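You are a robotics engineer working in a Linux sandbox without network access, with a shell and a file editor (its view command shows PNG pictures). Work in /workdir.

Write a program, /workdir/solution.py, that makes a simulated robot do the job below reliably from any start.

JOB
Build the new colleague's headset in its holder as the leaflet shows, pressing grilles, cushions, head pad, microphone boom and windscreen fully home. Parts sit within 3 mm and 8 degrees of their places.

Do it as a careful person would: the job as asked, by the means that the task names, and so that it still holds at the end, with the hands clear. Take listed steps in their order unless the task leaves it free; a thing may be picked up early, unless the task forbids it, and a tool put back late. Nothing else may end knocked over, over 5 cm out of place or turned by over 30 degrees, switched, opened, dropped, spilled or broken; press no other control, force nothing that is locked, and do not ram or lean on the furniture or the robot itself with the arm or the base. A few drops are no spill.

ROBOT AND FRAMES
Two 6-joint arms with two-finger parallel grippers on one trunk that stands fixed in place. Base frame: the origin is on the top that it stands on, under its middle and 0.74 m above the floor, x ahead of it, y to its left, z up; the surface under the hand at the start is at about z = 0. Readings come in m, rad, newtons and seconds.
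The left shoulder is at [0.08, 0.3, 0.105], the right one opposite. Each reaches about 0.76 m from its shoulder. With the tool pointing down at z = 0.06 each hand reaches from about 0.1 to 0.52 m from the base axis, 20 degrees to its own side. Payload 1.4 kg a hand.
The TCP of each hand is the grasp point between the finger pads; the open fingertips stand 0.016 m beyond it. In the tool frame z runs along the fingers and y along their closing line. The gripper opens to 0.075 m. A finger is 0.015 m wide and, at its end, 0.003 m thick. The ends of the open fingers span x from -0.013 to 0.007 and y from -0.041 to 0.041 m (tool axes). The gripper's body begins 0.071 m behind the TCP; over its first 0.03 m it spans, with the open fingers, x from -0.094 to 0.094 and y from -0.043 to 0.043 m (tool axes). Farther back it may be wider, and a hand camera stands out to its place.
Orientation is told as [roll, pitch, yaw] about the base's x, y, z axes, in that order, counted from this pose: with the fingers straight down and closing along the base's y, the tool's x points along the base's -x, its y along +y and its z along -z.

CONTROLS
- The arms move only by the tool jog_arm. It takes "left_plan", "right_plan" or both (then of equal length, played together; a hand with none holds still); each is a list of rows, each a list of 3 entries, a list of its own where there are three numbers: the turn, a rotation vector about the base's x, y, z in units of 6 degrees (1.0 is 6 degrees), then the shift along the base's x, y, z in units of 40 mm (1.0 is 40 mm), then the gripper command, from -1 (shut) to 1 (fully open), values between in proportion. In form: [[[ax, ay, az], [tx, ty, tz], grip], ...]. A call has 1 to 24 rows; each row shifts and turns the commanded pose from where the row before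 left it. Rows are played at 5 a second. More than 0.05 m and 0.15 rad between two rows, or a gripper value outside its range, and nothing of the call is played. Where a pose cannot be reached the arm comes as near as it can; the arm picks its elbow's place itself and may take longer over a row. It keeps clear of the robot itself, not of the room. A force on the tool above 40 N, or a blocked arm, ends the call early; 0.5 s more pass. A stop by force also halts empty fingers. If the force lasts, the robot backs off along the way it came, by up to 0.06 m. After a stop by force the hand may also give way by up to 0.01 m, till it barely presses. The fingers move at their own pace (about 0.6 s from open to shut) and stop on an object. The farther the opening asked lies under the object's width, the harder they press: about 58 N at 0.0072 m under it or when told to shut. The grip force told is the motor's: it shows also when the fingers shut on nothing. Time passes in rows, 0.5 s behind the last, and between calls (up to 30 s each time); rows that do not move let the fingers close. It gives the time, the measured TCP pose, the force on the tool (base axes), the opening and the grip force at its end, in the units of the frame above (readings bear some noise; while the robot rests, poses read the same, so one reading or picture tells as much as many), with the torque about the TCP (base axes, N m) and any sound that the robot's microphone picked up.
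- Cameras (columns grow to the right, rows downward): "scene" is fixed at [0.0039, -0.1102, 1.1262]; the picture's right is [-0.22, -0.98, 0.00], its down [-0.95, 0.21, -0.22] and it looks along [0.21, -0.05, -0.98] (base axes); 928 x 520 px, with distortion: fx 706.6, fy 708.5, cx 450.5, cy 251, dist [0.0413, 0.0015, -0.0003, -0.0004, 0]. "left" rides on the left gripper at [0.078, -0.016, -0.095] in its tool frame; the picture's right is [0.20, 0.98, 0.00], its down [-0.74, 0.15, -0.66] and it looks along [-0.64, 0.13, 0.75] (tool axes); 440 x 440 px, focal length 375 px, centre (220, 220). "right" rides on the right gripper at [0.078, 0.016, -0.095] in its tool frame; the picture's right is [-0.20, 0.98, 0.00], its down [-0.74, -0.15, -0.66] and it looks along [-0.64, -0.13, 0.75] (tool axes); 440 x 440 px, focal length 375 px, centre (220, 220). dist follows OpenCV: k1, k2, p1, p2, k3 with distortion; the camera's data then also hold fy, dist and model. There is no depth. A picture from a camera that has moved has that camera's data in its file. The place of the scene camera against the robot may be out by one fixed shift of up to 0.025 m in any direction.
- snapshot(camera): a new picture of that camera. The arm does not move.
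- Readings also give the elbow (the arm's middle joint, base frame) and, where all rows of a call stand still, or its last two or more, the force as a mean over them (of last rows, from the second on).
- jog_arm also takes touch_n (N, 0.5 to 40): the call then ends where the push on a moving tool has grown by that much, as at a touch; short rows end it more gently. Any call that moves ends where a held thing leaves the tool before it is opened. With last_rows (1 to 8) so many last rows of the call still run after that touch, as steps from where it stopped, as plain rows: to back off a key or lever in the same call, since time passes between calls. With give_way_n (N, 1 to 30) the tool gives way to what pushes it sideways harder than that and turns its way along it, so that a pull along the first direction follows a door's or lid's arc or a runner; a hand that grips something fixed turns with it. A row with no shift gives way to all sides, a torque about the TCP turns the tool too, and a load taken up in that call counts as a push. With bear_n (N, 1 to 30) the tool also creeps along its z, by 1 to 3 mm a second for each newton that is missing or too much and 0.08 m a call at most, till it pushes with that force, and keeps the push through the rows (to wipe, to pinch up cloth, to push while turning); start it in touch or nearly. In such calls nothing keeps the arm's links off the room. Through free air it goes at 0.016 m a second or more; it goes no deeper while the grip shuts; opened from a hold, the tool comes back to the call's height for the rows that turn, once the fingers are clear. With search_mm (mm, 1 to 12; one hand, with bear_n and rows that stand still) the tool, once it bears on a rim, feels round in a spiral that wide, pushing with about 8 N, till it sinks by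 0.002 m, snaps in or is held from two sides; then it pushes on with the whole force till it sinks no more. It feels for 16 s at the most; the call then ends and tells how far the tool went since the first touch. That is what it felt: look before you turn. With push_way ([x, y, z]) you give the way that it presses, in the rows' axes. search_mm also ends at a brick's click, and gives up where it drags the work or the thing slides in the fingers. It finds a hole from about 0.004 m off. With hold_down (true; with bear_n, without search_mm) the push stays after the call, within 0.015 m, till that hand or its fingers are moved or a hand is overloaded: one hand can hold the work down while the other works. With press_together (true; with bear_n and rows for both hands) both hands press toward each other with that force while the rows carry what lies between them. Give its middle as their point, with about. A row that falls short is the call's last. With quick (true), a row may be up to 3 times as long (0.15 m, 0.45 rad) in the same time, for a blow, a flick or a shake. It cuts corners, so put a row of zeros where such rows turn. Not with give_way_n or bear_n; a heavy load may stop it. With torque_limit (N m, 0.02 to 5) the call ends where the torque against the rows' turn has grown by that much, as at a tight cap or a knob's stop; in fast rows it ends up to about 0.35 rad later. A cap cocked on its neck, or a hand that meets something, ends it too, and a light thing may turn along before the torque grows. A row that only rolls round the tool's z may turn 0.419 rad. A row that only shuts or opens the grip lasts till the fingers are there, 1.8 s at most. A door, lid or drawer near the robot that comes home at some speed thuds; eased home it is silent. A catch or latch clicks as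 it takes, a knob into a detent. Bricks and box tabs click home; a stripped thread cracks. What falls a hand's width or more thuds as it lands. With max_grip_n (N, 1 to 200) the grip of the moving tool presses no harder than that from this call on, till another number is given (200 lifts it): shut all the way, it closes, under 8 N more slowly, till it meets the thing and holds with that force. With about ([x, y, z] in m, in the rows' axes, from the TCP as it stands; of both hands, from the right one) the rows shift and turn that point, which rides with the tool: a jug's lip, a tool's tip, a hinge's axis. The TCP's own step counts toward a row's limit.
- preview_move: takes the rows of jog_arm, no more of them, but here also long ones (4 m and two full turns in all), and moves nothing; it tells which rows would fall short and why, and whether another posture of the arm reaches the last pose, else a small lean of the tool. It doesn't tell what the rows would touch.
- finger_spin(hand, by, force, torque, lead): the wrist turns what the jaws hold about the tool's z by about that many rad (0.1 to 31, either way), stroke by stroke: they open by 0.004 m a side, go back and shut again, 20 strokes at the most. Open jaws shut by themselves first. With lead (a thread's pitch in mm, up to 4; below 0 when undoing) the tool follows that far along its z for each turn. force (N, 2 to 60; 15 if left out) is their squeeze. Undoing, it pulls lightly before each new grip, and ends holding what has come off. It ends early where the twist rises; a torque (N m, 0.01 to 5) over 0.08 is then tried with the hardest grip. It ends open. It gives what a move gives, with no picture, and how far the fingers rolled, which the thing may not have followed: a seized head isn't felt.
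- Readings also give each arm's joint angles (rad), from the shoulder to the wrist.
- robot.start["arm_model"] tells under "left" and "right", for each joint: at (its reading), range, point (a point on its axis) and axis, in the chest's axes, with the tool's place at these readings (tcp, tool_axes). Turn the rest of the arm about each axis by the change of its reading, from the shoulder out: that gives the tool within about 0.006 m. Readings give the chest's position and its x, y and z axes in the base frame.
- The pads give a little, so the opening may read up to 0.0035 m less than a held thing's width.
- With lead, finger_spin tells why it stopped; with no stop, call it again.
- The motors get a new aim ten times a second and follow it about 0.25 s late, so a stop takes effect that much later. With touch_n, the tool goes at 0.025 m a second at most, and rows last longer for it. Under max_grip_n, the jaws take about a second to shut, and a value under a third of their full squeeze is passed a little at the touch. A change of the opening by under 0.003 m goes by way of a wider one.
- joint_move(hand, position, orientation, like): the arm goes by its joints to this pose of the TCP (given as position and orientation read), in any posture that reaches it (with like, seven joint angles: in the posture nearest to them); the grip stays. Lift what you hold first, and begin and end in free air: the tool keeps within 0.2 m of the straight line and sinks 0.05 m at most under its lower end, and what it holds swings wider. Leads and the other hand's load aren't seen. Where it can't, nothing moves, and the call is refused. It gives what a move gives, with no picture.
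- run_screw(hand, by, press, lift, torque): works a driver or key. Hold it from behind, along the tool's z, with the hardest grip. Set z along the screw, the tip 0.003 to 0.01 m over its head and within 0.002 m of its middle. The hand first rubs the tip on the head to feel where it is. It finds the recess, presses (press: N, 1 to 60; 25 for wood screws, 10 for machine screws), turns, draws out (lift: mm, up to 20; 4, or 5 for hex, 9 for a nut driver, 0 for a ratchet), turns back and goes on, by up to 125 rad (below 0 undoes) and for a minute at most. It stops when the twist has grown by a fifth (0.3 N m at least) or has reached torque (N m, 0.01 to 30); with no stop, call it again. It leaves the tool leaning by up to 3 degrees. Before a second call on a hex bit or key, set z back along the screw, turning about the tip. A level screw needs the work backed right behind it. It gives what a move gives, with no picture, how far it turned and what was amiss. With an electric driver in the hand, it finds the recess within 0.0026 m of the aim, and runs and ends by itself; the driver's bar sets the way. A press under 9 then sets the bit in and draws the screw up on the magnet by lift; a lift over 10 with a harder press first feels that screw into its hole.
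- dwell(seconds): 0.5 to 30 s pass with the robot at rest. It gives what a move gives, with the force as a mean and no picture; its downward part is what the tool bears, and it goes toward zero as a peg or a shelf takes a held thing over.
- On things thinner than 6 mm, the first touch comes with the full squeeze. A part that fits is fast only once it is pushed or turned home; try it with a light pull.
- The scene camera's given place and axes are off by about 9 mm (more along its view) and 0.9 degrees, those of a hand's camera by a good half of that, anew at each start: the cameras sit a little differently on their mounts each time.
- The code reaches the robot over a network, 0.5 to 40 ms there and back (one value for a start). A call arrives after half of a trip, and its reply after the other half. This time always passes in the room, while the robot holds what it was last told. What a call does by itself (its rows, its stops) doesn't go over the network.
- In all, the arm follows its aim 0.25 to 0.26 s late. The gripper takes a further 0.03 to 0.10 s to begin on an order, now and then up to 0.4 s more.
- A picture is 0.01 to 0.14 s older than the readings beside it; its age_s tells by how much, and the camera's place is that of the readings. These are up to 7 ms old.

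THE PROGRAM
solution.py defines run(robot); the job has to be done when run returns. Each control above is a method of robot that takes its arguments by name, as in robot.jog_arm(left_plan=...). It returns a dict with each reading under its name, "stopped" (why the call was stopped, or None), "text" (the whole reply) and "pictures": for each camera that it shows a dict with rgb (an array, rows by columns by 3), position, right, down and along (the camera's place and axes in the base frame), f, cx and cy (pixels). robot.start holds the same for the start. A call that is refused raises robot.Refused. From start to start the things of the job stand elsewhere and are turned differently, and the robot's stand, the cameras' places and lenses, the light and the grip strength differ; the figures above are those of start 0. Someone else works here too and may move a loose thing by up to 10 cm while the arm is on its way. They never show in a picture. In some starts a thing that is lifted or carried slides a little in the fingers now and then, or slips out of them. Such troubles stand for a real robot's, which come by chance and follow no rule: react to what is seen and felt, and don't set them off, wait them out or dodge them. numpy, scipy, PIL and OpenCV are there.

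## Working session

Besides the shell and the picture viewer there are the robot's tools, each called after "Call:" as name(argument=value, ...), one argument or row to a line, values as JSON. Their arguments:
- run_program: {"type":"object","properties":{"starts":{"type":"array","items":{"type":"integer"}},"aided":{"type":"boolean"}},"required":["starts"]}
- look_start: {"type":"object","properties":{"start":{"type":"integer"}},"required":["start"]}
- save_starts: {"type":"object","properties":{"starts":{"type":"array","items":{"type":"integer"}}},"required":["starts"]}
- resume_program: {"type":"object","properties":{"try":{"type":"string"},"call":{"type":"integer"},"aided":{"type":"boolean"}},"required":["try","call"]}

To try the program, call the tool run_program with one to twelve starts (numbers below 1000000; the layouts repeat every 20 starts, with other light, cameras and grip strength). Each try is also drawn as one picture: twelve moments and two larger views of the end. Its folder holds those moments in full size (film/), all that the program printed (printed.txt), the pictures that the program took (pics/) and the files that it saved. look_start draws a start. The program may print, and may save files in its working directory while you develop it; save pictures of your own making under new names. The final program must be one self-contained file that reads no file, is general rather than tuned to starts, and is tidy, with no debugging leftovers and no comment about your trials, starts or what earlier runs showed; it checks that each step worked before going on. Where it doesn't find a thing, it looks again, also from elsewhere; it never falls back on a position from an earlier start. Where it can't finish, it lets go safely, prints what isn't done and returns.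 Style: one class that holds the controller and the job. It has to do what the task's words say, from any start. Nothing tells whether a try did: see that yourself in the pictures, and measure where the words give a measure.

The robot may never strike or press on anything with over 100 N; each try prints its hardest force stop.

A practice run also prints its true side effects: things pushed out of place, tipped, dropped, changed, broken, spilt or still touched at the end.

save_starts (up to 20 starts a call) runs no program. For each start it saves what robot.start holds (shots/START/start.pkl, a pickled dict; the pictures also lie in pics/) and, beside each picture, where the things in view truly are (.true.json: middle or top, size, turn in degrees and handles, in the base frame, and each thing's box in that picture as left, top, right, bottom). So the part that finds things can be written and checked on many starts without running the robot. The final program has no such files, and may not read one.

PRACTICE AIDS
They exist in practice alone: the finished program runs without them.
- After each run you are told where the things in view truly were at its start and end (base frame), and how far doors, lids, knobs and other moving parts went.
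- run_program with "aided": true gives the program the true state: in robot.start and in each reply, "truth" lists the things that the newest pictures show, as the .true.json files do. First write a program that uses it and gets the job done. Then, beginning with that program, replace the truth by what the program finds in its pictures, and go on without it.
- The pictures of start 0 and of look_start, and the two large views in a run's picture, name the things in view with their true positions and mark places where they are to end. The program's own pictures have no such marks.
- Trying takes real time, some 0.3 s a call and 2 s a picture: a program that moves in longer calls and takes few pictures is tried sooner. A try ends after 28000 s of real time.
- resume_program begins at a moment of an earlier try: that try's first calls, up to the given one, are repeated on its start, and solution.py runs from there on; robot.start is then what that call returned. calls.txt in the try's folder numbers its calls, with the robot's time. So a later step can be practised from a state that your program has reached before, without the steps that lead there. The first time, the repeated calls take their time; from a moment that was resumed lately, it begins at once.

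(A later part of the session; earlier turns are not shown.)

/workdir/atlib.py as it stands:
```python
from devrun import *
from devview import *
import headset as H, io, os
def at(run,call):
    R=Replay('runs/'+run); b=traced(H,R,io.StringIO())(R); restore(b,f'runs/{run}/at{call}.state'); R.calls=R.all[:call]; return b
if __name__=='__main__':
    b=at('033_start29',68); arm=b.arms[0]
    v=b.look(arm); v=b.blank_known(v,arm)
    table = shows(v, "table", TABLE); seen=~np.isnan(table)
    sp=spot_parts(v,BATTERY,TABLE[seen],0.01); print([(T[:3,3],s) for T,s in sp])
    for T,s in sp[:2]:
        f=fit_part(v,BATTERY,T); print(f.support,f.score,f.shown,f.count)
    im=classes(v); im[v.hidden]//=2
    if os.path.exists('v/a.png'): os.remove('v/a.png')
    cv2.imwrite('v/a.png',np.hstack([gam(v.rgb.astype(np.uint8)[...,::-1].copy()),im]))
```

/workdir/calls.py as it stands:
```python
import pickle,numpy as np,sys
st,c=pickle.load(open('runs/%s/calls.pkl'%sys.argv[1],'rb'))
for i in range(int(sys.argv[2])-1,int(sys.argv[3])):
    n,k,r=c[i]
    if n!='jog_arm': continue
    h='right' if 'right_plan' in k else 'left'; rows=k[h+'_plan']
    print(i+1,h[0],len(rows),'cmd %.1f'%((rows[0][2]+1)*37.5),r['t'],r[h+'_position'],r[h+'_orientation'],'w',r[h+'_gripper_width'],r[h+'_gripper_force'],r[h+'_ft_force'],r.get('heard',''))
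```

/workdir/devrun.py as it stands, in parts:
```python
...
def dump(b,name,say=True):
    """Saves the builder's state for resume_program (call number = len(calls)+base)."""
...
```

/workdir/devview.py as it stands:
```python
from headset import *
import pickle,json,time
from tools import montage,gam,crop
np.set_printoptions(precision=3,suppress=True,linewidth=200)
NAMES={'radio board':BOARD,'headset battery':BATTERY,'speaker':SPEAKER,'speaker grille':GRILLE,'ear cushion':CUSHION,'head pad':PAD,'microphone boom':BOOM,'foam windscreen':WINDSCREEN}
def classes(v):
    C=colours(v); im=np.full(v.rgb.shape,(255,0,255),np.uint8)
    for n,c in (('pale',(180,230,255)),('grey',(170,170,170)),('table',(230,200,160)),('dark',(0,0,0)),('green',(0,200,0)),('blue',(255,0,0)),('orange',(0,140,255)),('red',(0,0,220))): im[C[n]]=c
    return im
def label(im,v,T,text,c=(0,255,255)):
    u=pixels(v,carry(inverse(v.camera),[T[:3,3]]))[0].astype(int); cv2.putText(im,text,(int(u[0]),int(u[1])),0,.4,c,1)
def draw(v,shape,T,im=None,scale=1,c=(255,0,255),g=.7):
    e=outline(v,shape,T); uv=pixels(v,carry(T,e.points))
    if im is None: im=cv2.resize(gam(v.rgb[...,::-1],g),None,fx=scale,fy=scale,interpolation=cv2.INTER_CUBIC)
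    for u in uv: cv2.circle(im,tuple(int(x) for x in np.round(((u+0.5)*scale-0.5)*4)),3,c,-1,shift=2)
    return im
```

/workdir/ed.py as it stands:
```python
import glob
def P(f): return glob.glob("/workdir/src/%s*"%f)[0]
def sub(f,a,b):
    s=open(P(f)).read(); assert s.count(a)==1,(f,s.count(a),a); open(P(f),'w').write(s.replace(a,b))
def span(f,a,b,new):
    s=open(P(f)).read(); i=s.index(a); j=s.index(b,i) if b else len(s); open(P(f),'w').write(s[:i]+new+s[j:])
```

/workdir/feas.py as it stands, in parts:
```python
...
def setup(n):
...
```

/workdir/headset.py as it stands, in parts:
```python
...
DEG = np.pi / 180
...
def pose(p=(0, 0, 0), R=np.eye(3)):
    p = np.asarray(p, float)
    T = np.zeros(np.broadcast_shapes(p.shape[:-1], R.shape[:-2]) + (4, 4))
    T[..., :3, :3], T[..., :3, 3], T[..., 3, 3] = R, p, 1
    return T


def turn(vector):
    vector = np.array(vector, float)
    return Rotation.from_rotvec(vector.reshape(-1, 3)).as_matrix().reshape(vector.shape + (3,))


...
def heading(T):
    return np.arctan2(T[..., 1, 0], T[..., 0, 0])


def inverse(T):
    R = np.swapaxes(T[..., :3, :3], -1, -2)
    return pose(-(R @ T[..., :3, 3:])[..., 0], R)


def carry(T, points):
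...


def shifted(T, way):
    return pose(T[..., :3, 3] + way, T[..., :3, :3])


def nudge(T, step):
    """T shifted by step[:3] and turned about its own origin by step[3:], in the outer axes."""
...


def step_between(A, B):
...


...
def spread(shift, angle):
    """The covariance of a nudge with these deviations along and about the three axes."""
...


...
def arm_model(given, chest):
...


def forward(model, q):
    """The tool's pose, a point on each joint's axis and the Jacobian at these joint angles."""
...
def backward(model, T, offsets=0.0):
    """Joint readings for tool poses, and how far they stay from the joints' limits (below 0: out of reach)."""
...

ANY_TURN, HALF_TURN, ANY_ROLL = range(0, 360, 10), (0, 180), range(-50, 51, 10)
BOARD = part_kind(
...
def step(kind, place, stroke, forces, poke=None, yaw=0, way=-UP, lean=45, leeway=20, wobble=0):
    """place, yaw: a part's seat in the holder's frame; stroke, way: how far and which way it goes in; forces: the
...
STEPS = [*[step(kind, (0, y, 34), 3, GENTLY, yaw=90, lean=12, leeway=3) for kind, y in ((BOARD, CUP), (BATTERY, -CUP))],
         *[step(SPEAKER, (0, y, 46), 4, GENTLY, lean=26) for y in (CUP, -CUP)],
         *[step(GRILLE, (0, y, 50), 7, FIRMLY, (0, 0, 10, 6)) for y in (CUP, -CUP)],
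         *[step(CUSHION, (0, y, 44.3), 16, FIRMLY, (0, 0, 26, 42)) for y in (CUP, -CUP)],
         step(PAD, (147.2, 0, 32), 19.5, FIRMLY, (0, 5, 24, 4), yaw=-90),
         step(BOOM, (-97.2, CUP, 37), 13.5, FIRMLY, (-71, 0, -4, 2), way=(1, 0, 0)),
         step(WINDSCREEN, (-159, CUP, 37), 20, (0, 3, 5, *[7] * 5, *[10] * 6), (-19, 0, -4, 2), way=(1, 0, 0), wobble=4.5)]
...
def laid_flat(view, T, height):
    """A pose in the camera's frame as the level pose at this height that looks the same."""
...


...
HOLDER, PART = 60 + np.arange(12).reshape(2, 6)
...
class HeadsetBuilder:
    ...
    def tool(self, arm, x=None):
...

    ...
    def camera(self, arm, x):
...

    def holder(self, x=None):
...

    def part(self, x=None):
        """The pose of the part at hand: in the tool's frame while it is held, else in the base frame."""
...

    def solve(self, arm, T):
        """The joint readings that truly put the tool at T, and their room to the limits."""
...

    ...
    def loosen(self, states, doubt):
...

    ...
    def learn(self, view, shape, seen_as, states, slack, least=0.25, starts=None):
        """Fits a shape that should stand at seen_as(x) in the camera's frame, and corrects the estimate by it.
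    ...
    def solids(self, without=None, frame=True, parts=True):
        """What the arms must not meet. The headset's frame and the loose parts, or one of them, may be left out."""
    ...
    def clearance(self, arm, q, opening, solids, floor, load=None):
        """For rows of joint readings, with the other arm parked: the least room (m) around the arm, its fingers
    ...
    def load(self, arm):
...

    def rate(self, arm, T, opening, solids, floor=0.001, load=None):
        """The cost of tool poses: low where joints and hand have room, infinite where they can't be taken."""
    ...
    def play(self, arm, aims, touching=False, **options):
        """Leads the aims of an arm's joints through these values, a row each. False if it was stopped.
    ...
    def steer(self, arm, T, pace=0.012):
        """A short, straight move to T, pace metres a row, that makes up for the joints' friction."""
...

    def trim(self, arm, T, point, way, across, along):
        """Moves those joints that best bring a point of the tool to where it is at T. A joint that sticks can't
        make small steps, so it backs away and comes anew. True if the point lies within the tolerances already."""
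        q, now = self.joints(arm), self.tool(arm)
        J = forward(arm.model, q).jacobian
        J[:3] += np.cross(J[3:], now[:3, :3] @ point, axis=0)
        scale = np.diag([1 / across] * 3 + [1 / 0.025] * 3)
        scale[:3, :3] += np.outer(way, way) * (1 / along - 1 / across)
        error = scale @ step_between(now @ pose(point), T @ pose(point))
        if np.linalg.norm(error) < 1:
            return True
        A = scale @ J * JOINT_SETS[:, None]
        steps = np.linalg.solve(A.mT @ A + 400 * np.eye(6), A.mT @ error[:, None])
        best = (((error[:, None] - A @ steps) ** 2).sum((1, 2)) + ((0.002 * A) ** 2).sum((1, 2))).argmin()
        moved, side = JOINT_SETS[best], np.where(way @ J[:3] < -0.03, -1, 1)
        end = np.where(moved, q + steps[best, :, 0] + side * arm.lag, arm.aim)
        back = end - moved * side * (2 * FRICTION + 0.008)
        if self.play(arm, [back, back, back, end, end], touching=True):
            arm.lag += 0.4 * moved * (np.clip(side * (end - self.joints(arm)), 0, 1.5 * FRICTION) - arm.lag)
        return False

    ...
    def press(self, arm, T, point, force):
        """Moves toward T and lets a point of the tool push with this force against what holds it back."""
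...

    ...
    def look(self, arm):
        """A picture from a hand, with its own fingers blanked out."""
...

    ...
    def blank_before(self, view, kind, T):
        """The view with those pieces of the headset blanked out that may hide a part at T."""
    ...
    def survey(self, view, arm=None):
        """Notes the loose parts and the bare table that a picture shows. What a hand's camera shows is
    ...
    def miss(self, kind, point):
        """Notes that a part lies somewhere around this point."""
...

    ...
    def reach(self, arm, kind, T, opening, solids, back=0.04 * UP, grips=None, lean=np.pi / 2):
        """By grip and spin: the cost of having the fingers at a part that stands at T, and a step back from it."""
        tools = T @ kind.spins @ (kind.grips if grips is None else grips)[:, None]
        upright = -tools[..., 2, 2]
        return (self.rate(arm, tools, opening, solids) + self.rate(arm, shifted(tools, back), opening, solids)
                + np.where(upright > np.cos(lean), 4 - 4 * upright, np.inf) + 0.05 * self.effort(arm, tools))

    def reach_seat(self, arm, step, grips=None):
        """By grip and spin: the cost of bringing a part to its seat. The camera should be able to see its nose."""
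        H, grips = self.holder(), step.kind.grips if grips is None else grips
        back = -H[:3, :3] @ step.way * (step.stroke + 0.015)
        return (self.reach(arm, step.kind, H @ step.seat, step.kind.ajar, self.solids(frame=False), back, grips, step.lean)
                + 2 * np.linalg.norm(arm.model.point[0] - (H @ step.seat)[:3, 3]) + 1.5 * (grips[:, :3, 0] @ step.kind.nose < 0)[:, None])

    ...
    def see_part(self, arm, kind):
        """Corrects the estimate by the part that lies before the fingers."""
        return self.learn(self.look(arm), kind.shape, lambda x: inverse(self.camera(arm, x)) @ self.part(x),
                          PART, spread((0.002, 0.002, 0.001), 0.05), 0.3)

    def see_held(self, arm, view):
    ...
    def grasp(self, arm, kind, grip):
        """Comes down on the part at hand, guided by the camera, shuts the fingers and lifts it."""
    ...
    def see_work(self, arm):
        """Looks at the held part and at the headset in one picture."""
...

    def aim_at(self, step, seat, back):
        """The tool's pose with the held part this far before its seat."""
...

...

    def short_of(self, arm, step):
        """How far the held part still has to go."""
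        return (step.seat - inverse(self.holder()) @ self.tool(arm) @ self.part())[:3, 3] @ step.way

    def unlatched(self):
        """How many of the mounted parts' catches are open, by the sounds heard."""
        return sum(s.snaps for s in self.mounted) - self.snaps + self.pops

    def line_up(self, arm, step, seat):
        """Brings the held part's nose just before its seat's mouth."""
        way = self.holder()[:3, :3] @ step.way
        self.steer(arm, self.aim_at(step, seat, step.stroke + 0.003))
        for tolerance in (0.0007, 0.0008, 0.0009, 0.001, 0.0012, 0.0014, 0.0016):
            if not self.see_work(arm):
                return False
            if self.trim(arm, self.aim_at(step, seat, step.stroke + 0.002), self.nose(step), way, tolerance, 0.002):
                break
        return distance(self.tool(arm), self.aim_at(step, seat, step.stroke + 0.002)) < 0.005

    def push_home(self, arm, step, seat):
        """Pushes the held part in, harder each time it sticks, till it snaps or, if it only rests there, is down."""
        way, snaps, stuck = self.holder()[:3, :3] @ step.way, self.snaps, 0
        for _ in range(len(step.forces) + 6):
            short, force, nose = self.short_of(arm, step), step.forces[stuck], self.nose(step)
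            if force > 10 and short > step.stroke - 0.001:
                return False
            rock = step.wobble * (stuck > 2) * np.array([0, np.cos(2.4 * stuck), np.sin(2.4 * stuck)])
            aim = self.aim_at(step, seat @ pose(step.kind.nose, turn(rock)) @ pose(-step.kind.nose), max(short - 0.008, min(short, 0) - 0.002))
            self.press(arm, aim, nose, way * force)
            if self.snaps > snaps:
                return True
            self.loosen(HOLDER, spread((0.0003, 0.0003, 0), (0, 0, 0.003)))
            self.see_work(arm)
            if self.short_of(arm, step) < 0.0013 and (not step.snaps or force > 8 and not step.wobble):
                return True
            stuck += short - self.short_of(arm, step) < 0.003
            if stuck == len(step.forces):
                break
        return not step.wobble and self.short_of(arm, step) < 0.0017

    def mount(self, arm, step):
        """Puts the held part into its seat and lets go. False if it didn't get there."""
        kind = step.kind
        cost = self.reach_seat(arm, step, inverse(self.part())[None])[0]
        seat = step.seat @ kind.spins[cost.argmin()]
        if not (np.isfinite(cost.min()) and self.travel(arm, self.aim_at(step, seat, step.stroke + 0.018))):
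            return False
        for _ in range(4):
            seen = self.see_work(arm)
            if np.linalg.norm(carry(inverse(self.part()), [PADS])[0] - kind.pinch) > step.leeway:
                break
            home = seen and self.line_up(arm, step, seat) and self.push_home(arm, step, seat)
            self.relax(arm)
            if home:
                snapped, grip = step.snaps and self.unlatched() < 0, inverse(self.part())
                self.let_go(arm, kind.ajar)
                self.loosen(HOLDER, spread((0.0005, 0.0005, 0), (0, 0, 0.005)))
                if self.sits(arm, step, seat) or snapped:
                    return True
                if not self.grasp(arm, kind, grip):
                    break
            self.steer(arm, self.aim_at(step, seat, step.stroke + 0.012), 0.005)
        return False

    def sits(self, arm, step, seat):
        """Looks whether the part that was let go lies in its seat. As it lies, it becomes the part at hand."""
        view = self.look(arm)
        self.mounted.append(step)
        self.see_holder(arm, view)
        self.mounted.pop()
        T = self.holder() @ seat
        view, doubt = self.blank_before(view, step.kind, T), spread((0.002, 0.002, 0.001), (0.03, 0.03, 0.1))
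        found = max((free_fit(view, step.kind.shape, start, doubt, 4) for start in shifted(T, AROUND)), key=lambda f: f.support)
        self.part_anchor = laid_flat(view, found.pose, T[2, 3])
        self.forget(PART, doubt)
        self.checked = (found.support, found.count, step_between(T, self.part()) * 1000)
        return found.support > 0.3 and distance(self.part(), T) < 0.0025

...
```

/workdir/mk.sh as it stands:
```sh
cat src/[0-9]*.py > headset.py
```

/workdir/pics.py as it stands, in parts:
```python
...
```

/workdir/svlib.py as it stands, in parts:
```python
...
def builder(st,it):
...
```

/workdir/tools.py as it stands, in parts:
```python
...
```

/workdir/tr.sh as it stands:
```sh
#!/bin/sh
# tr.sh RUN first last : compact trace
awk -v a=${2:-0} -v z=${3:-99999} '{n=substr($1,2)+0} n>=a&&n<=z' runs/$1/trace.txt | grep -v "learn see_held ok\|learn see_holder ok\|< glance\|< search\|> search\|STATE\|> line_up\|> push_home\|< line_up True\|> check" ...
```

```bash
cd /workdir && cat > t.py <<'E'
from atlib import *
for call in (801,936):
    b=at('033_start25',call); b.mounted=H.STEPS[:9]; b.shunned=[]
    st=H.STEPS[9]; a=b.arms[0]; S=b.holder()@st.seat; print(heading(S)/DEG)
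    for g in (8,9,10,11,12):
        T=S@st.kind.spins@st.kind.grips[g]; q,play=b.solve(a,T); room,h=b.clearance(a,q,st.kind.ajar,b.solids(frame=False),0.001)
        print(g,'roll',q[:,5].round(2)[::2],'play',play.round(2)[::2],'room',(room*1000).round(0)[::2])
E
python3 t.py; ./tr.sh 033_start15 535 600 | grep -v "see_held" | cut -c1-100 | head -50
```

```text
-45.321351786194775
8 roll [1.96 2.17 2.38 2.59 2.83 3.1 ] play [-0.04 -0.11 -0.32 -0.53 -0.77 -1.05] room [21. 22. 22. 22. 22. 13.]
9 roll [ 1.98  2.2   2.43  2.67  2.95 -2.99] play [-0.14 -0.14 -0.37 -0.61 -0.89 -0.93] room [21. 21. 22. 22. 21.  4.]
10 roll [1.95 2.14 2.33 2.51 2.7  2.89] play [ 0.05 -0.08 -0.27 -0.46 -0.64 -0.83] room [21. 21. 22. 22. 21. 20.]
11 roll [ 1.99  2.23  2.48  2.75  3.06 -2.83] play [-0.24 -0.17 -0.42 -0.69 -1.01 -0.77] room [19. 16. 16. 17. 15. -8.]
12 roll [1.94 2.12 2.29 2.44 2.57 2.66] play [ 0.12 -0.06 -0.23 -0.38 -0.51 -0.61] room [21. 21. 22. 22. 21. 21.]
-47.528593981607614
8 roll [1.95 2.16 2.36 2.56 2.78 3.02] play [-0.07 -0.1  -0.3  -0.5  -0.72 -0.96] room [21. 22. 22. 22. 22. 13.]
9 roll [ 1.97  2.19  2.41  2.64  2.9  -3.05] play [-0.17 -0.13 -0.35 -0.58 -0.84 -1.  ] room [21. 21. 22. 22. 21.  4.]
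10 roll [1.94 2.13 2.31 2.48 2.65 2.81] play [ 0.02 -0.07 -0.25 -0.42 -0.59 -0.75] room [21. 21. 22. 22. 21. 20.]
11 roll [ 1.99  2.22  2.46  2.72  3.02 -2.88] play [-0.27 -0.16 -0.4  -0.66 -0.96 -0.83] room [19. 16. 16. 17. 15. -8.]
12 roll [1.93 2.11 2.27 2.41 2.52 2.59] play [ 0.12 -0.05 -0.21 -0.35 -0.46 -0.53] room [21. 21. 22. 22. 21. 21.]
[535] < pick True
[535] > mount left microphone boom
[538] work True [-27.6 2.6 -1.4 10.2 3.8 13.6] w 10.2
[540] work True [-16.4 -0.1 0.4 -5.7 1.3 -9.1] w 10.2
[542] work True [-15.8 -0.8 1.5 -3.8 1.9 -7. ] w 10.2
[544] work True [-14.6 -1.8 1.4 -1.6 2.1 -1.1] w 10.2
[546] work True [-14.8 -0.8 -0.9 0.6 4.2 2.9] w 10.2
[548] work True [-13.9 -2.6 3.2 -3.9 2.1 2.5] w 10.2
[550] work True [-14.4 0.1 -0.2 4.4 2.4 -3. ] w 10.2
[551] press 0 F [-1.5 0.5 0.8]
[552] work True [-12.9 -2.7 2.7 -8. 11.8 -15.3] w 10.2
[553] press 3 F [-6.5 1.5 -0.2]
[554] work False [ -8.6 -2. 2.7 -7.9 15. -11. ] w 10.2
[555] press 3 F [-5.8 0.9 -0.6]
[556] work False [-8.5 -2.2 3.1 -5.8 20. -9.5] w 10.2
[557] press 6 F [-9.1 0.9 1.2]
[558] work False [ -7.3 -1.5 2.5 -7.2 17.2 -21.2] w 10.2
[559] press 9 F [-10.7 -0.4 0.1]
[560] work False [ -5.8 -1.7 2.6 -7.5 15.1 -14.1] w 10.2
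[561] press 12 F [-14.6 1.9 -0.6]
[562] work False [ -4.5 -1.9 2.5 -1.9 14.9 -10.4] w 10.2
[563] press 15 F [-15.5 -0.6 0.2]
[564] work False [ -3.2 -2.1 3.2 -9.4 13.2 -11.7] w 10.2
[565] press 18 F [-19.4 0.9 -1.3]
[566] work False [ -1.9 -2.2 2.5 -9.4 10.2 -13.8] w 10.2
[567] PLAY CUT stopped in row 5 (left hand): the arm was blocked; the commanded pose is now the meas
[567] press 21 F [-1.5 -0.4 -1.2]
[568] work False [-10.4 3. 4.4 0.3 61.7 -16. ] w 10.2
[568] < push_home False
[571] work True [-14.9 -2.8 -6.1 1.8 -53.6 7.2] w 10.2
[573] work True [-14. -5.3 2.2 -20.9 -32.2 -3.1] w 10.2
[575] work True [-12.8 -1. -1.4 -2.9 -43.9 -2.6] w 10.2
[577] work True [-12.9 -1.7 0.3 -5.2 -42.3 -0.3] w 10.2
[579] work True [-12.9 -1.9 -1.5 -7.7 -44.9 -4.2] w 10.2
[581] work True [-13. -2.2 -0.8 -8.4 -43.8 -4.8] w 10.2
[583] work True [-13.2 -2.2 -0.8 -11.1 -40.8 -8. ] w 10.2
[585] work True [-13.2 -2. -0.8 -9.3 -40. -8.3] w 10.2
[587] press 0 F [-3.3 1.7 0.5]
[588] work True [ -9.4 0.8 1.1 7.4 -14.9 -4.2] w 10.2
[589] press 3 F [-6.2 2.1 1.2]
[590] work False [ -3.2 1. 0.5 10. -18.8 -4.5] w 10.2
[591] press 3 F [-7.7 4. -0.2]
[592] work False [ -2.9 0.9 0.5 11. -17.8 -4.7] w 10.2
[593] press 6 F [-8.2 2.1 2.7]
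[594] work False [ -0.8 1. 0.3 16.1 -18.9 -7.8] w 10.2
[595] HEARD snap
[595] press 9 F [-10.5 -0.3 1.2]
[595] < push_home True
[599] CHECK microphone boom 0.66 55 [ -0.8 -0.4 0. 174.6 -4.3 7.8]
[599] < mount True
```

```bash
cd /workdir && cat > t.py <<'E'
import pickle,numpy as np,sys
import headset as H
np.set_printoptions(precision=1,suppress=True,linewidth=200)
from scipy.spatial.transform import Rotation
def rd(r,n): return H.pose(r[n+'_position'],Rotation.from_euler('xyz',r[n+'_orientation']).as_matrix())
for run,name in (('033_start16','right'),('033_start10','right'),('033_start8','right')):
  st,c=pickle.load(open(f'runs/{run}/calls.pkl','rb'))
  for dec in (None,4,3,2):
    T=rd(st,name); E=[]
    for i,(n,k,r) in enumerate(c,1):
        if n=='jog_arm' and name+'_plan' in k:
            for row in k[name+'_plan']:
                s=np.r_[row[1],row[0]]
                if dec: s=s.round(dec)
                T=H.nudge(T,s*([.04]*3+[6*H.DEG]*3))
            if r['stopped'] or any('reach' in x for x in r): break
            if np.linalg.norm(r[name+'_ft_force'])<3: E.append(H.step_between(rd(r,name),T)*1000)
    E=np.array(E); print(run,dec,len(E),*[np.median(e,0) for e in np.array_split(E,3)])
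E
python3 t.py; head -c 900 runs/033_start16/calls.txt; sed -n 30,31p runs/033_start16/calls.txt | cut -c1-600
```

```text
033_start16 None 71 [ 0.9  0.5 -0.6  3.1 -1.8  0.9] [ 1.3 -0.3 -0.1  0.3 -6.5  1.7] [ 0.8 -0.5 -0.3 -0.1 -3.1  2.2]
033_start16 4 71 [ 0.9  0.5 -0.6  3.1 -1.8  0.9] [ 1.2 -0.2 -0.1  0.3 -6.5  1.7] [ 0.8 -0.4 -0.3 -0.  -3.1  2.2]
033_start16 3 71 [ 0.8  0.4 -0.3  2.7 -2.1  1. ] [ 1.2 -0.3  0.2 -0.5 -6.3  1.7] [ 0.6 -0.6  0.   0.5 -3.6  2. ]
033_start16 2 71 [1.8 1.7 1.4 4.7 0.7 0.1] [-0.4  2.7  2.9  7.6 -0.8 -1.7] [-3.9  0.8  5.2  3.3 -1.9 -0.8]
033_start10 None 42 [-0.   0.8 -0.1 -0.7 -1.6 -1.1] [-0.8  0.6 -1.2  0.6 -0.9  1.2] [-0.9  0.6 -1.3 -0.4  0.6 -0.5]
033_start10 4 42 [-0.   0.8 -0.1 -0.7 -1.7 -1.2] [-0.8  0.6 -1.2  0.6 -0.9  1.1] [-0.9  0.5 -1.3 -0.3  0.7 -0.6]
033_start10 3 42 [-0.2  0.8 -0.1 -0.8 -1.6 -1.7] [-1.1  0.5 -1.5  0.7 -0.7  0.8] [-1.1  0.5 -1.7 -0.7  0.4 -0.8]
033_start10 2 42 [-0.7  0.3 -0.6 -0.7 -1.5 -0.4] [-2.8 -0.4 -3.5  0.5  1.6  1.3] [-2.1  0.6 -1.5  2.4  0.3  3.3]
033_start8 None 198 [-0.3  0.2 -2.1  0.1  2.7 -0.7] [-0.2  0.2 -2.4 -0.6 -0.5  0.7] [-1.1  0.3 -3.1  0.5 -0.  -0.6]
033_start8 4 198 [-0.3  0.2 -2.1  0.1  2.7 -0.7] [-0.2  0.2 -2.4 -0.5 -0.5  0.8] [-1.1  0.2 -3.1  0.5  0.  -0.7]
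033_start8 3 198 [-0.3 -0.  -1.9  0.2  2.4 -0.7] [-0.2  0.2 -2.4 -0.6 -0.4  0.7] [-1.1  0.6 -3.5  0.9 -0.4 -1.2]
033_start8 2 198 [-0.2  0.9 -3.1  1.9  0.6 -5.3] [ 3.1  1.1 -2.9  2.  -3.4 -3.7] [ 2.1  1.4 -1.7 -2.3  0.2 -8. ]
1 4.4 s jog_arm
2 8.5 s jog_arm
3 8.5 s snapshot
4 14.4 s jog_arm
5 14.4 s snapshot
6 21.1 s jog_arm
7 21.1 s snapshot
8 27.5 s jog_arm
9 30.8 s jog_arm
10 30.8 s snapshot
11 36.3 s jog_arm
12 36.3 s snapshot
13 40.4 s jog_arm
14 40.4 s snapshot
15 48.2 s jog_arm
16 51.3 s jog_arm
17 51.3 s snapshot
18 52.7 s snapshot
19 53.9 s jog_arm
20 56.0 s jog_arm
21 57.7 s jog_arm
22 59.2 s jog_arm
23 60.7 s jog_arm
24 62.5 s jog_arm
25 63.6 s jog_arm
26 65.1 s jog_arm
27 70.5 s jog_arm
28 73.2 s jog_arm
29 73.2 s snapshot
30 79.2 s jog_arm
31 79.9 s jog_arm
32 79.9 s snapshot
33 81.7 s jog_arm
34 81.7 s snapshot
35 82.9 s jog_arm
36 82.9 s snapshot
37 84.4 s jog_arm
38 85.5 s jog_arm
39 86.5 s jog_arm
40 88.0 s jog_arm
41 90.2 s jog_arm
42 91.7 s jog_arm
43 91.7 s snapshot
44 94.1 s jog_arm
45 94.1 s snapshot
46 95.3 s jog_arm
47 95.3 s snapshot
48 96.7 s jog_arm
49 96.7 s snapshot
50 98.3 s jog_30 79.2 s jog_arm
31 79.9 s jog_arm
```

```bash
cd /workdir && cat > t.py <<'E'
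import pickle,numpy as np,sys,glob
import headset as H
np.set_printoptions(precision=1,suppress=True,linewidth=200)
from scipy.spatial.transform import Rotation
def rd(r,n): return H.pose(r[n+'_position'],Rotation.from_euler('xyz',r[n+'_orientation']).as_matrix())@H.DOWN
D=[]
for ri,f in enumerate(sorted(glob.glob('runs/03[13]_*/calls.pkl'))):
  st,c=pickle.load(open(f,'rb'))
  for name in ('left','right'):
    m=H.arm_model(st['arm_model'][name],st['chest position']); T=rd(st,name); ok=True
    for i,(n,k,r) in enumerate(c,1):
        if n=='jog_arm' and name+'_plan' in k:
            P=[T]
            for row in k[name+'_plan']: P.append(H.nudge(P[-1],np.r_[row[1],row[0]]*([.04]*3+[6*H.DEG]*3)))
            T=P[-1]
            if r['stopped']: T=rd(r,name); ok=True; continue
            if any('reach' in x for x in r): ok=False
            if not ok or len(P)<4 or np.linalg.norm(r[name+'_ft_force'])>3 or len(P)==25: continue
            q=np.array(r[name+'_joint angles'])[H.JOINTS]; A=H.backward(m,np.array(P))[0]; qr=H.backward(m,rd(r,name))[0]
            d=np.diff(A,axis=0); last=A[-1]-A[max(len(A)-7,0)]; mono=(d[-6:]*np.sign(last)>-1e-4).all(0)&(abs(last)>.04)
            lever=abs(H.forward(m,q).jacobian[2])
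            for j in np.where(mono)[0]: D.append((ri*2+(name=='left'),j,np.sign(last[j]),(A[-1]-qr)[j]*1000,lever[j],np.hypot(*(T[:2,3]-m.point[0,:2])),r[name+'_gripper_force']>5))
D=np.array(D); pickle.dump(D,open('/tmp/fr.pkl','wb'))
for j in range(6):
    d=D[D[:,1]==j]; out=[]
    for lo,hi in ((0,.2),(.2,.3),(.3,.4),(.4,.5),(.5,.8)):
        e=d[(d[:,5]>lo)&(d[:,5]<=hi)]; out.append(' '.join('%5.1f±%-3.0f'%(np.median(e[e[:,2]==s,3]),1.48*np.median(abs(e[e[:,2]==s,3]-np.median(e[e[:,2]==s,3])))) if (e[:,2]==s).sum()>3 else '    -    ' for s in (-1,1)))
    print(j,' | '.join(out))
for a in np.unique(D[:,0]):
    d=D[(D[:,0]==a)&(D[:,5]>.2)&(D[:,5]<.45)]
    if len(d)>80: print(int(a),np.array([(np.median(d[(d[:,1]==j)&(d[:,2]>0),3])-np.median(d[(d[:,1]==j)&(d[:,2]<0),3]))/2 for j in range(6)]),np.array([(np.median(d[(d[:,1]==j)&(d[:,2]>0),3])+np.median(d[(d[:,1]==j)&(d[:,2]<0),3]))/2 for j in range(6)]))
E
python3 t.py 2>&1 | grep -v Warn
```

```text
0  -4.1±6     0.5±6   |  -5.1±6     2.4±5   |  -3.2±3     3.8±4   |  -3.7±2     3.6±2   |  -2.9±3     4.1±2  
1  -6.6±6     5.0±5   |  -6.6±5     7.8±5   | -10.8±4     8.3±3   | -12.8±6    11.5±6   |  -7.7±8    13.2±9  
2  -9.8±7     6.0±5   | -12.4±5     4.2±6   | -10.3±7     6.0±6   |  -8.3±11    6.3±6   | -11.4±19   18.4±12 
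3  -4.8±4     6.4±6   |  -2.1±8     7.3±6   |  -4.2±6     5.6±6   |  -5.4±6     6.4±9   |  -4.6±18   14.0±25 
4  -6.3±2     5.5±3   |  -7.2±4     3.5±5   |  -6.6±2     6.3±2   |  -8.3±3     5.2±3   |  -6.7±3     5.2±4  
5  -8.6±6     4.7±8   |  -7.8±6     3.7±6   |  -5.0±4     5.8±4   |  -5.3±5     5.6±3   |  -5.2±5     5.9±4  
2 [4.1 8.7 7.6 5.6 6.2 6.3] [ 0.4  3.1 -5.1 -0.1 -1.1  1.4]
6 [3.8 6.  7.6 7.  5.3 3. ] [-3.1  3.1 -1.8 -0.1 -1.5 -3.7]
7 [6.2 8.7 6.6 3.5 4.1 6.5] [-1.  -1.9  8.5 -4.  -1.9 -1.4]
10 [3.  6.8 8.5 6.6 6.2 4.7] [ 2.7  3.1 -2.6 -0.8 -2.3  3.1]
11 [1.4 5.6 7.4 6.  3.3 4.8] [-8.6  2.4 -4.5  1.4 -4.  -5. ]
12 [4.5 9.2 7.  6.1 6.8 4.4] [ 0.7 -2.6 -2.1  2.7 -1.   1.4]
13 [4.4 8.3 4.1 2.3 6.7 5.4] [-2.1  0.8  4.5 -4.6 -1.9 -1.7]
17 [ 1.5  7.   7.2  1.8 -0.8  4. ] [ 0.2  0.6 -1.7 -0.7  4.5 -0.6]
18 [3.6 6.8 8.4 5.7 1.4 6.3] [-2.7  0.3 -3.8  1.5 -1.8  1.4]
20 [3.2 6.3 6.6 5.3 4.4 4.6] [ 2.2  0.3  1.5 -1.   3.2 -1.2]
21 [3.8 8.8 6.7 3.7 6.3 3.8] [ 1.6 -1.  -0.8  0.8 -0.2  3.8]
24 [2.4 7.2 8.8 4.3 4.2 8.7] [-0.3  1.5 -4.   2.6 -1.1  0.1]
25 [3.  9.7 8.6 6.4 6.4 7. ] [-0.2 -2.1 -1.2  0.1 -1.1  1. ]
27 [ 6.7  4.8  5.   0.  11.   4.2] [-5.2 -2.1 -0.7  2.  -3.3 -9.9]
28 [3.7 8.9 6.6 3.7 7.1 3.9] [ 0.6  0.2 -9.9  8.8  1.   0.1]
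30 [ 4.7 10.7  7.7  3.6  5.6  6.2] [-0.7 -1.7  5.5 -6.   0.1 -3.3]
31 [4.  6.1 5.3 3.6 2.5 5.8] [-6.   0.8  0.6 -4.5 -2.6 -5. ]
```

```bash
cd /workdir && python3 - <<'E'
from ed import *
span('7','    def short_of(self','    def unlatched','''    def off_seat(self, arm, step):
        """How far the held part's nose still has to go, and how far it lies beside its way."""
        off = carry(step.seat - inverse(self.holder()) @ self.tool(arm) @ self.part(), [step.kind.nose])[0]
        return off @ step.way, np.linalg.norm(np.cross(off, step.way))

''')
span('7','    def line_up(','    def mount(','''    def line_up(self, arm, step, seat):
        """Brings the held part's nose just before its seat's mouth."""
        way = self.holder()[:3, :3] @ step.way
        self.steer(arm, self.aim_at(step, seat, step.stroke + 0.003))
        for tolerance in np.geomspace(0.0007, 0.0018, 9):
            if not self.see_work(arm):
                return False
            if self.trim(arm, self.aim_at(step, seat, step.stroke + 0.002), self.nose(step), way, tolerance, 0.002):
                return True
        return self.see_work(arm) and self.off_seat(arm, step)[1] < 0.0025

    def push_home(self, arm, step, seat):
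        """Pushes the held part in, harder each time it sticks, till it snaps or, if it only rests there, is down."""
        way, snaps, stuck = self.holder()[:3, :3] @ step.way, self.snaps, 0
        short = self.off_seat(arm, step)[0]
        for _ in range(len(step.forces) + 6):
            force, nose, before = step.forces[stuck], step.kind.nose, short
            rock = step.wobble * (stuck > 2) * np.array([0, np.cos(2.4 * stuck), np.sin(2.4 * stuck)])
            aim = self.aim_at(step, seat @ pose(nose, turn(rock)) @ pose(-nose), max(short - 0.008, min(short, 0) - 0.002))
            self.press(arm, aim, self.nose(step), way * force)
            if self.snaps > snaps:
                return True
            self.loosen(HOLDER, spread((0.0003, 0.0003, 0), (0, 0, 0.003)))
            self.see_work(arm)
            short, aside = self.off_seat(arm, step)
            if aside > 0.004 and not step.wobble or force > 8 and short > step.stroke - 0.0015:
                return False
            if short < 0.0013 and (not step.snaps or force > 8 and not step.wobble):
                return True
            stuck += before - short < 0.003
            if stuck == len(step.forces):
                break
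        return not step.wobble and short < 0.0017

''')
sub('4','[1 / across] * 3 + [1 / 0.025] * 3','[1 / across] * 3 + [1 / (0.018 + 10 * across)] * 3')
sub('2','range(-50, 51, 10)','range(-60, 61, 10)')
sub('2','(-71, 0, -4, 2), way=(1, 0, 0)),','(-71, 0, -4, 2), way=(1, 0, 0), lean=62),')
sub('6','''        back = -H[:3, :3] @ step.way * (step.stroke + 0.015)
''','''        back = -H[:3, :3] @ step.way * (step.stroke + 0.015)
        radius, blind = np.linalg.norm(arm.model.point[0] - (H @ step.seat)[:3, 3]), grips[:, :3, 0] @ step.kind.nose < 0
''')
sub('6','''                + 2 * np.linalg.norm(arm.model.point[0] - (H @ step.seat)[:3, 3]) + 1.5 * (grips[:, :3, 0] @ step.kind.nose < 0)[:, None])''','''                + 2 * radius + 10 * max(radius - 0.5, 0) + 2 * blind[:, None])''')
E
sh mk.sh; ./tr.sh 033_start25 1012 1065 | cut -c1-120; python3 calls.py 033_start25 1018 1032 | cut -c1-150;  python3 pics.py runs/033_start25 150 1019 1023 1025 1035 1037 1039 1050 1064
```

```text
[1012] < drag None
glance [1012] [1015]
[1017] > pick right windscreen
[1021] learn see_part ok sup 0.58 n 73 surp 0 [ 1.3 0.1 -0.9 0.5 -0.9 1.9]
[1023] learn see_part ok sup 0.54 n 88 surp 0 [ 0.1 0.1 -0.9 -0.6 1.4 -4.5]
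[1024] press 2 F [ 3.4 3.1 12.7]
[1025] FEEL True shift 1.3 tip now 6.9 F [3.4, 3.1, 12.7] mount [ 0. -0. -0.1]
[1031] < pick False
[1031] > pick right windscreen
[1035] learn see_part ok sup 0.59 n 70 surp 0 [ 0.1 -0.2 -0.2 -1.4 -3.4 13.6]
[1037] learn see_part ok sup 0.52 n 89 surp 1 [ 0.6 0. -0.3 0.4 -0. -2. ]
[1038] press 2 F [2.8 3.5 9.3]
[1039] FEEL True shift 0.6 tip now 8.8 F [2.8, 3.5, 9.3] mount [ 0. 0. -0.]
[1045] < pick False
[1045] > pick left windscreen
[1052] learn see_part ok sup 0.38 n 114 surp 0 [ 0.2 0.4 -1.6 -2.5 16.4 -6.4]
[1054] learn see_part WIDE 0.31 sup 0.37 n 124 surp 2 [ 0.9 1.5 -2.6 -13.8 -11.1 6.8]
[1055] press 2 F [-0.4 -1.7 6.6]
[1056] FEEL True shift 1.8 tip now 4.3 F [-0.4, -1.7, 6.6] mount [ 0. 0. -0.]
[1064] learn see_held WIDE 0.40 sup 0.55 n 88 surp 3 [ 0.4 0.6 -5.3 28.6 11.7 -1.9]
[1064] < pick True
[1064] > put_down left
1018 r 21 cmd 44.5 1587.7 [0.1586, -0.1888, 0.0715] [-0.166, 0.328, 0.735] w 0.0442 0.0 [0.0, -0.9, -1.0] 
1020 r 3 cmd 44.5 1589.0 [0.1514, -0.1823, 0.0561] [-0.152, 0.293, 0.655] w 0.0442 0.1 [0.3, 0.3, 0.5] 
1022 r 4 cmd 44.5 1590.3 [0.1465, -0.1803, 0.023] [-0.173, 0.312, 0.632] w 0.0442 0.0 [0.5, 0.2, -0.5] 
1024 r 6 cmd 44.5 1592.1 [0.1455, -0.1807, 0.0211] [-0.183, 0.344, 0.63] w 0.0442 0.1 [3.4, 3.1, 12.7] 
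1025 r 3 cmd 44.5 1593.2 [0.1506, -0.1867, 0.0209] [-0.155, 0.397, 0.621] w 0.0442 0.1 [-0.5, 0.3, 0.8] 
1026 r 3 cmd 44.5 1594.3 [0.1509, -0.183, 0.022] [-0.171, 0.312, 0.641] w 0.0442 0.1 [0.7, -0.2, 0.0] 
1027 r 5 cmd 44.5 1595.8 [0.1548, -0.1913, 0.021] [-0.171, 0.342, 0.635] w 0.0442 0.0 [1.2, -0.3, 2.5] 
1028 r 5 cmd 44.5 1597.4 [0.1552, -0.1907, 0.021] [-0.169, 0.332, 0.641] w 0.0442 0.1 [0.9, -0.4, 0.0] 
1029 r 5 cmd 44.5 1598.9 [0.1554, -0.1896, 0.0211] [-0.169, 0.326, 0.642] w 0.0442 0.0 [0.1, -1.1, 0.7] 
1030 r 5 cmd 44.5 1600.4 [0.1563, -0.1873, 0.021] [-0.167, 0.314, 0.644] w 0.0442 0.2 [0.2, -1.1, 1.3] 
1031 r 5 cmd 44.5 1601.9 [0.1511, -0.1929, 0.0605] [-0.183, 0.364, 0.641] w 0.0442 0.1 [0.1, -0.7, -0.9] 
1032 r 6 cmd 44.5 1609.8 [0.1622, -0.193, 0.0735] [0.213, 0.45, 0.786] w 0.0442 0.0 [0.5, -0.5, -0.4] 
```

View /workdir/v/a.png

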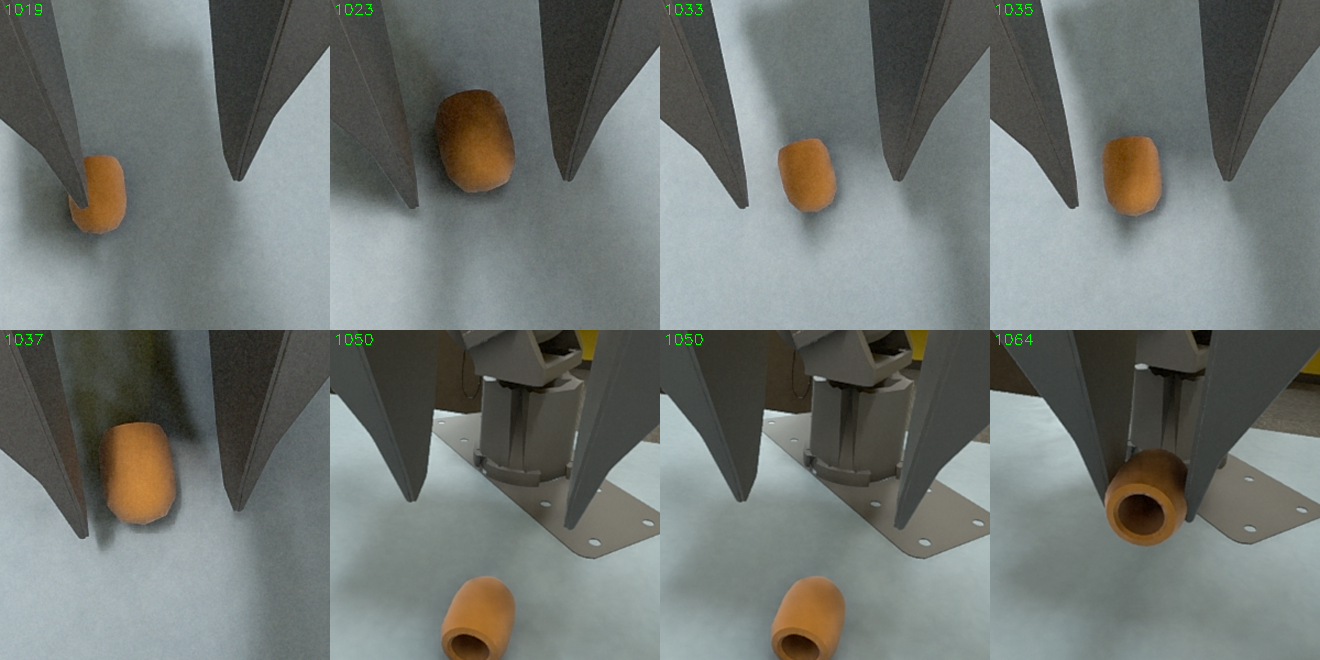

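```bash
cd /workdir && python3 - <<'E'
from ed import *
sub('6','''        return (self.rate(arm, tools, opening, solids) + self.rate(arm, shifted(tools, back), opening, solids)
''','''        return (self.rate(arm, tools, opening, solids, 0.002) + self.rate(arm, shifted(tools, back), opening, solids)
''')
sub('6','''        return self.learn(self.look(arm), kind.shape, lambda x: inverse(self.camera(arm, x)) @ self.part(x),
                          PART, spread((0.002, 0.002, 0.001), 0.05), 0.3)
''','''        return self.learn(self.blank_before(self.look(arm), kind, self.part()), kind.shape,
                          lambda x: inverse(self.camera(arm, x)) @ self.part(x), PART, spread((0.002, 0.002, 0.001), 0.05), 0.3)
''')
sub('7','''        self.part_anchor = laid_flat(view, found.pose, T[2, 3])
''','''        self.part_anchor = pose(laid_flat(view, found.pose, T[2, 3])[:3, 3], T[:3, :3])
''')
sub('7','''                if not self.grasp(arm, kind, grip):
                    break
''','''                if not self.grasp(arm, kind, grip):
                    self.miss(kind, (self.holder() @ seat)[:3, 3])
                    break
''')
E
sh mk.sh; cat > t.py <<'E'
from svlib import *
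import cProfile,pstats
st,items=load('033_start16')
def go():
    for it in items[:16]:
        b,v,arm=builder(st,it); b.survey(v,arm)
cProfile.run('go()','/tmp/p'); pstats.Stats('/tmp/p').sort_stats('cumtime').print_stats(16)
from feas import setup
for n in (0,3,5):
    bb=setup(n); bb=bb[0] if isinstance(bb,tuple) else bb; out=[]
    for i in (0,1,2,4,6,8,9,10):
        bb.mounted=H.STEPS[:i]; s=H.STEPS[i]; o=[]
        for a in bb.arms:
            c=bb.reach_seat(a,s); g,k=np.unravel_index(c.argmin(),c.shape); q,_=bb.solve(a,bb.holder()@s.seat@s.kind.spins[k]@s.kind.grips[g]); o.append('%.1f(%d,%d)'%(c.min(),g,k) if np.isfinite(c.min()) else '-')
        out.append('/'.join(o))
    print(n,' '.join(out))
E
python3 t.py | cut -c1-150 | grep -v "^$"
```

```text
Thu Dec 24 00:09:47 2026    /tmp/p
         14636845 function calls (14583707 primitive calls) in 25.615 seconds
   Ordered by: cumulative time
   List reduced from 341 to 16 due to restriction <16>
   ncalls  tottime  percall  cumtime  percall filename:lineno(function)
        1    0.000    0.000   25.615   25.615 {built-in method builtins.exec}
        1    0.000    0.000   25.615   25.615 <string>:1(<module>)
        1    0.003    0.003   25.615   25.615 /workdir/t.py:4(go)
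       16    0.042    0.003   25.561    1.598 /workdir/headset.py:1121(survey)
      241    0.011    0.000   21.779    0.090 /workdir/headset.py:609(fit_part)
     1775    0.144    0.000   21.709    0.012 /workdir/headset.py:611(tried)
     1775    0.025    0.000   19.619    0.011 /workdir/headset.py:596(free_fit)
     1775    0.017    0.000   19.447    0.011 /workdir/headset.py:589(best_fit)
     3550    0.825    0.000   19.297    0.005 /workdir/headset.py:555(fit)
     9897    0.011    0.000   13.565    0.001 {built-in method builtins.max}
     3550    0.006    0.000   13.552    0.004 /workdir/headset.py:592(<genexpr>)
    10956    2.816    0.000   10.105    0.001 /workdir/headset.py:503(outline)
    10742    1.419    0.000    5.051    0.000 /workdir/headset.py:534(nearest_edges)
   140342    2.124    0.000    2.742    0.000 /workdir/headset.py:393(pixels)
    12763    0.389    0.000    2.538    0.000 /workdir/headset.py:403(paint)
      119    0.017    0.000    1.816    0.015 /workdir/headset.py:491(spot_parts)
0 0.9(0,1)/0.8(0,0) -/0.6(0,0) 0.9(0,3)/0.7(0,0) 0.9(0,4)/0.7(0,2) 1.0(0,5)/0.8(0,4) 2.3(7,0)/0.9(9,0) 0.8(8,6)/0.7(10,6) 3.1(2,7)/1.5(9,9)
3 -/0.7(0,1) -/0.7(0,1) 1.1(2,1)/0.6(0,0) 1.2(2,1)/0.6(0,33) 1.3(4,1)/0.8(0,33) 1.6(5,0)/1.1(10,0) 1.4(9,5)/2.7(1,6) 5.6(6,6)/3.3(4,8)
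5 0.7(0,0)/- 0.7(0,0)/- 0.7(0,7)/- 0.7(0,4)/- 0.8(0,4)/- 1.1(2,0)/1.6(13,0) 2.3(14,1)/3.1(9,9) 0.8(12,6)/6.2(4,9)
```

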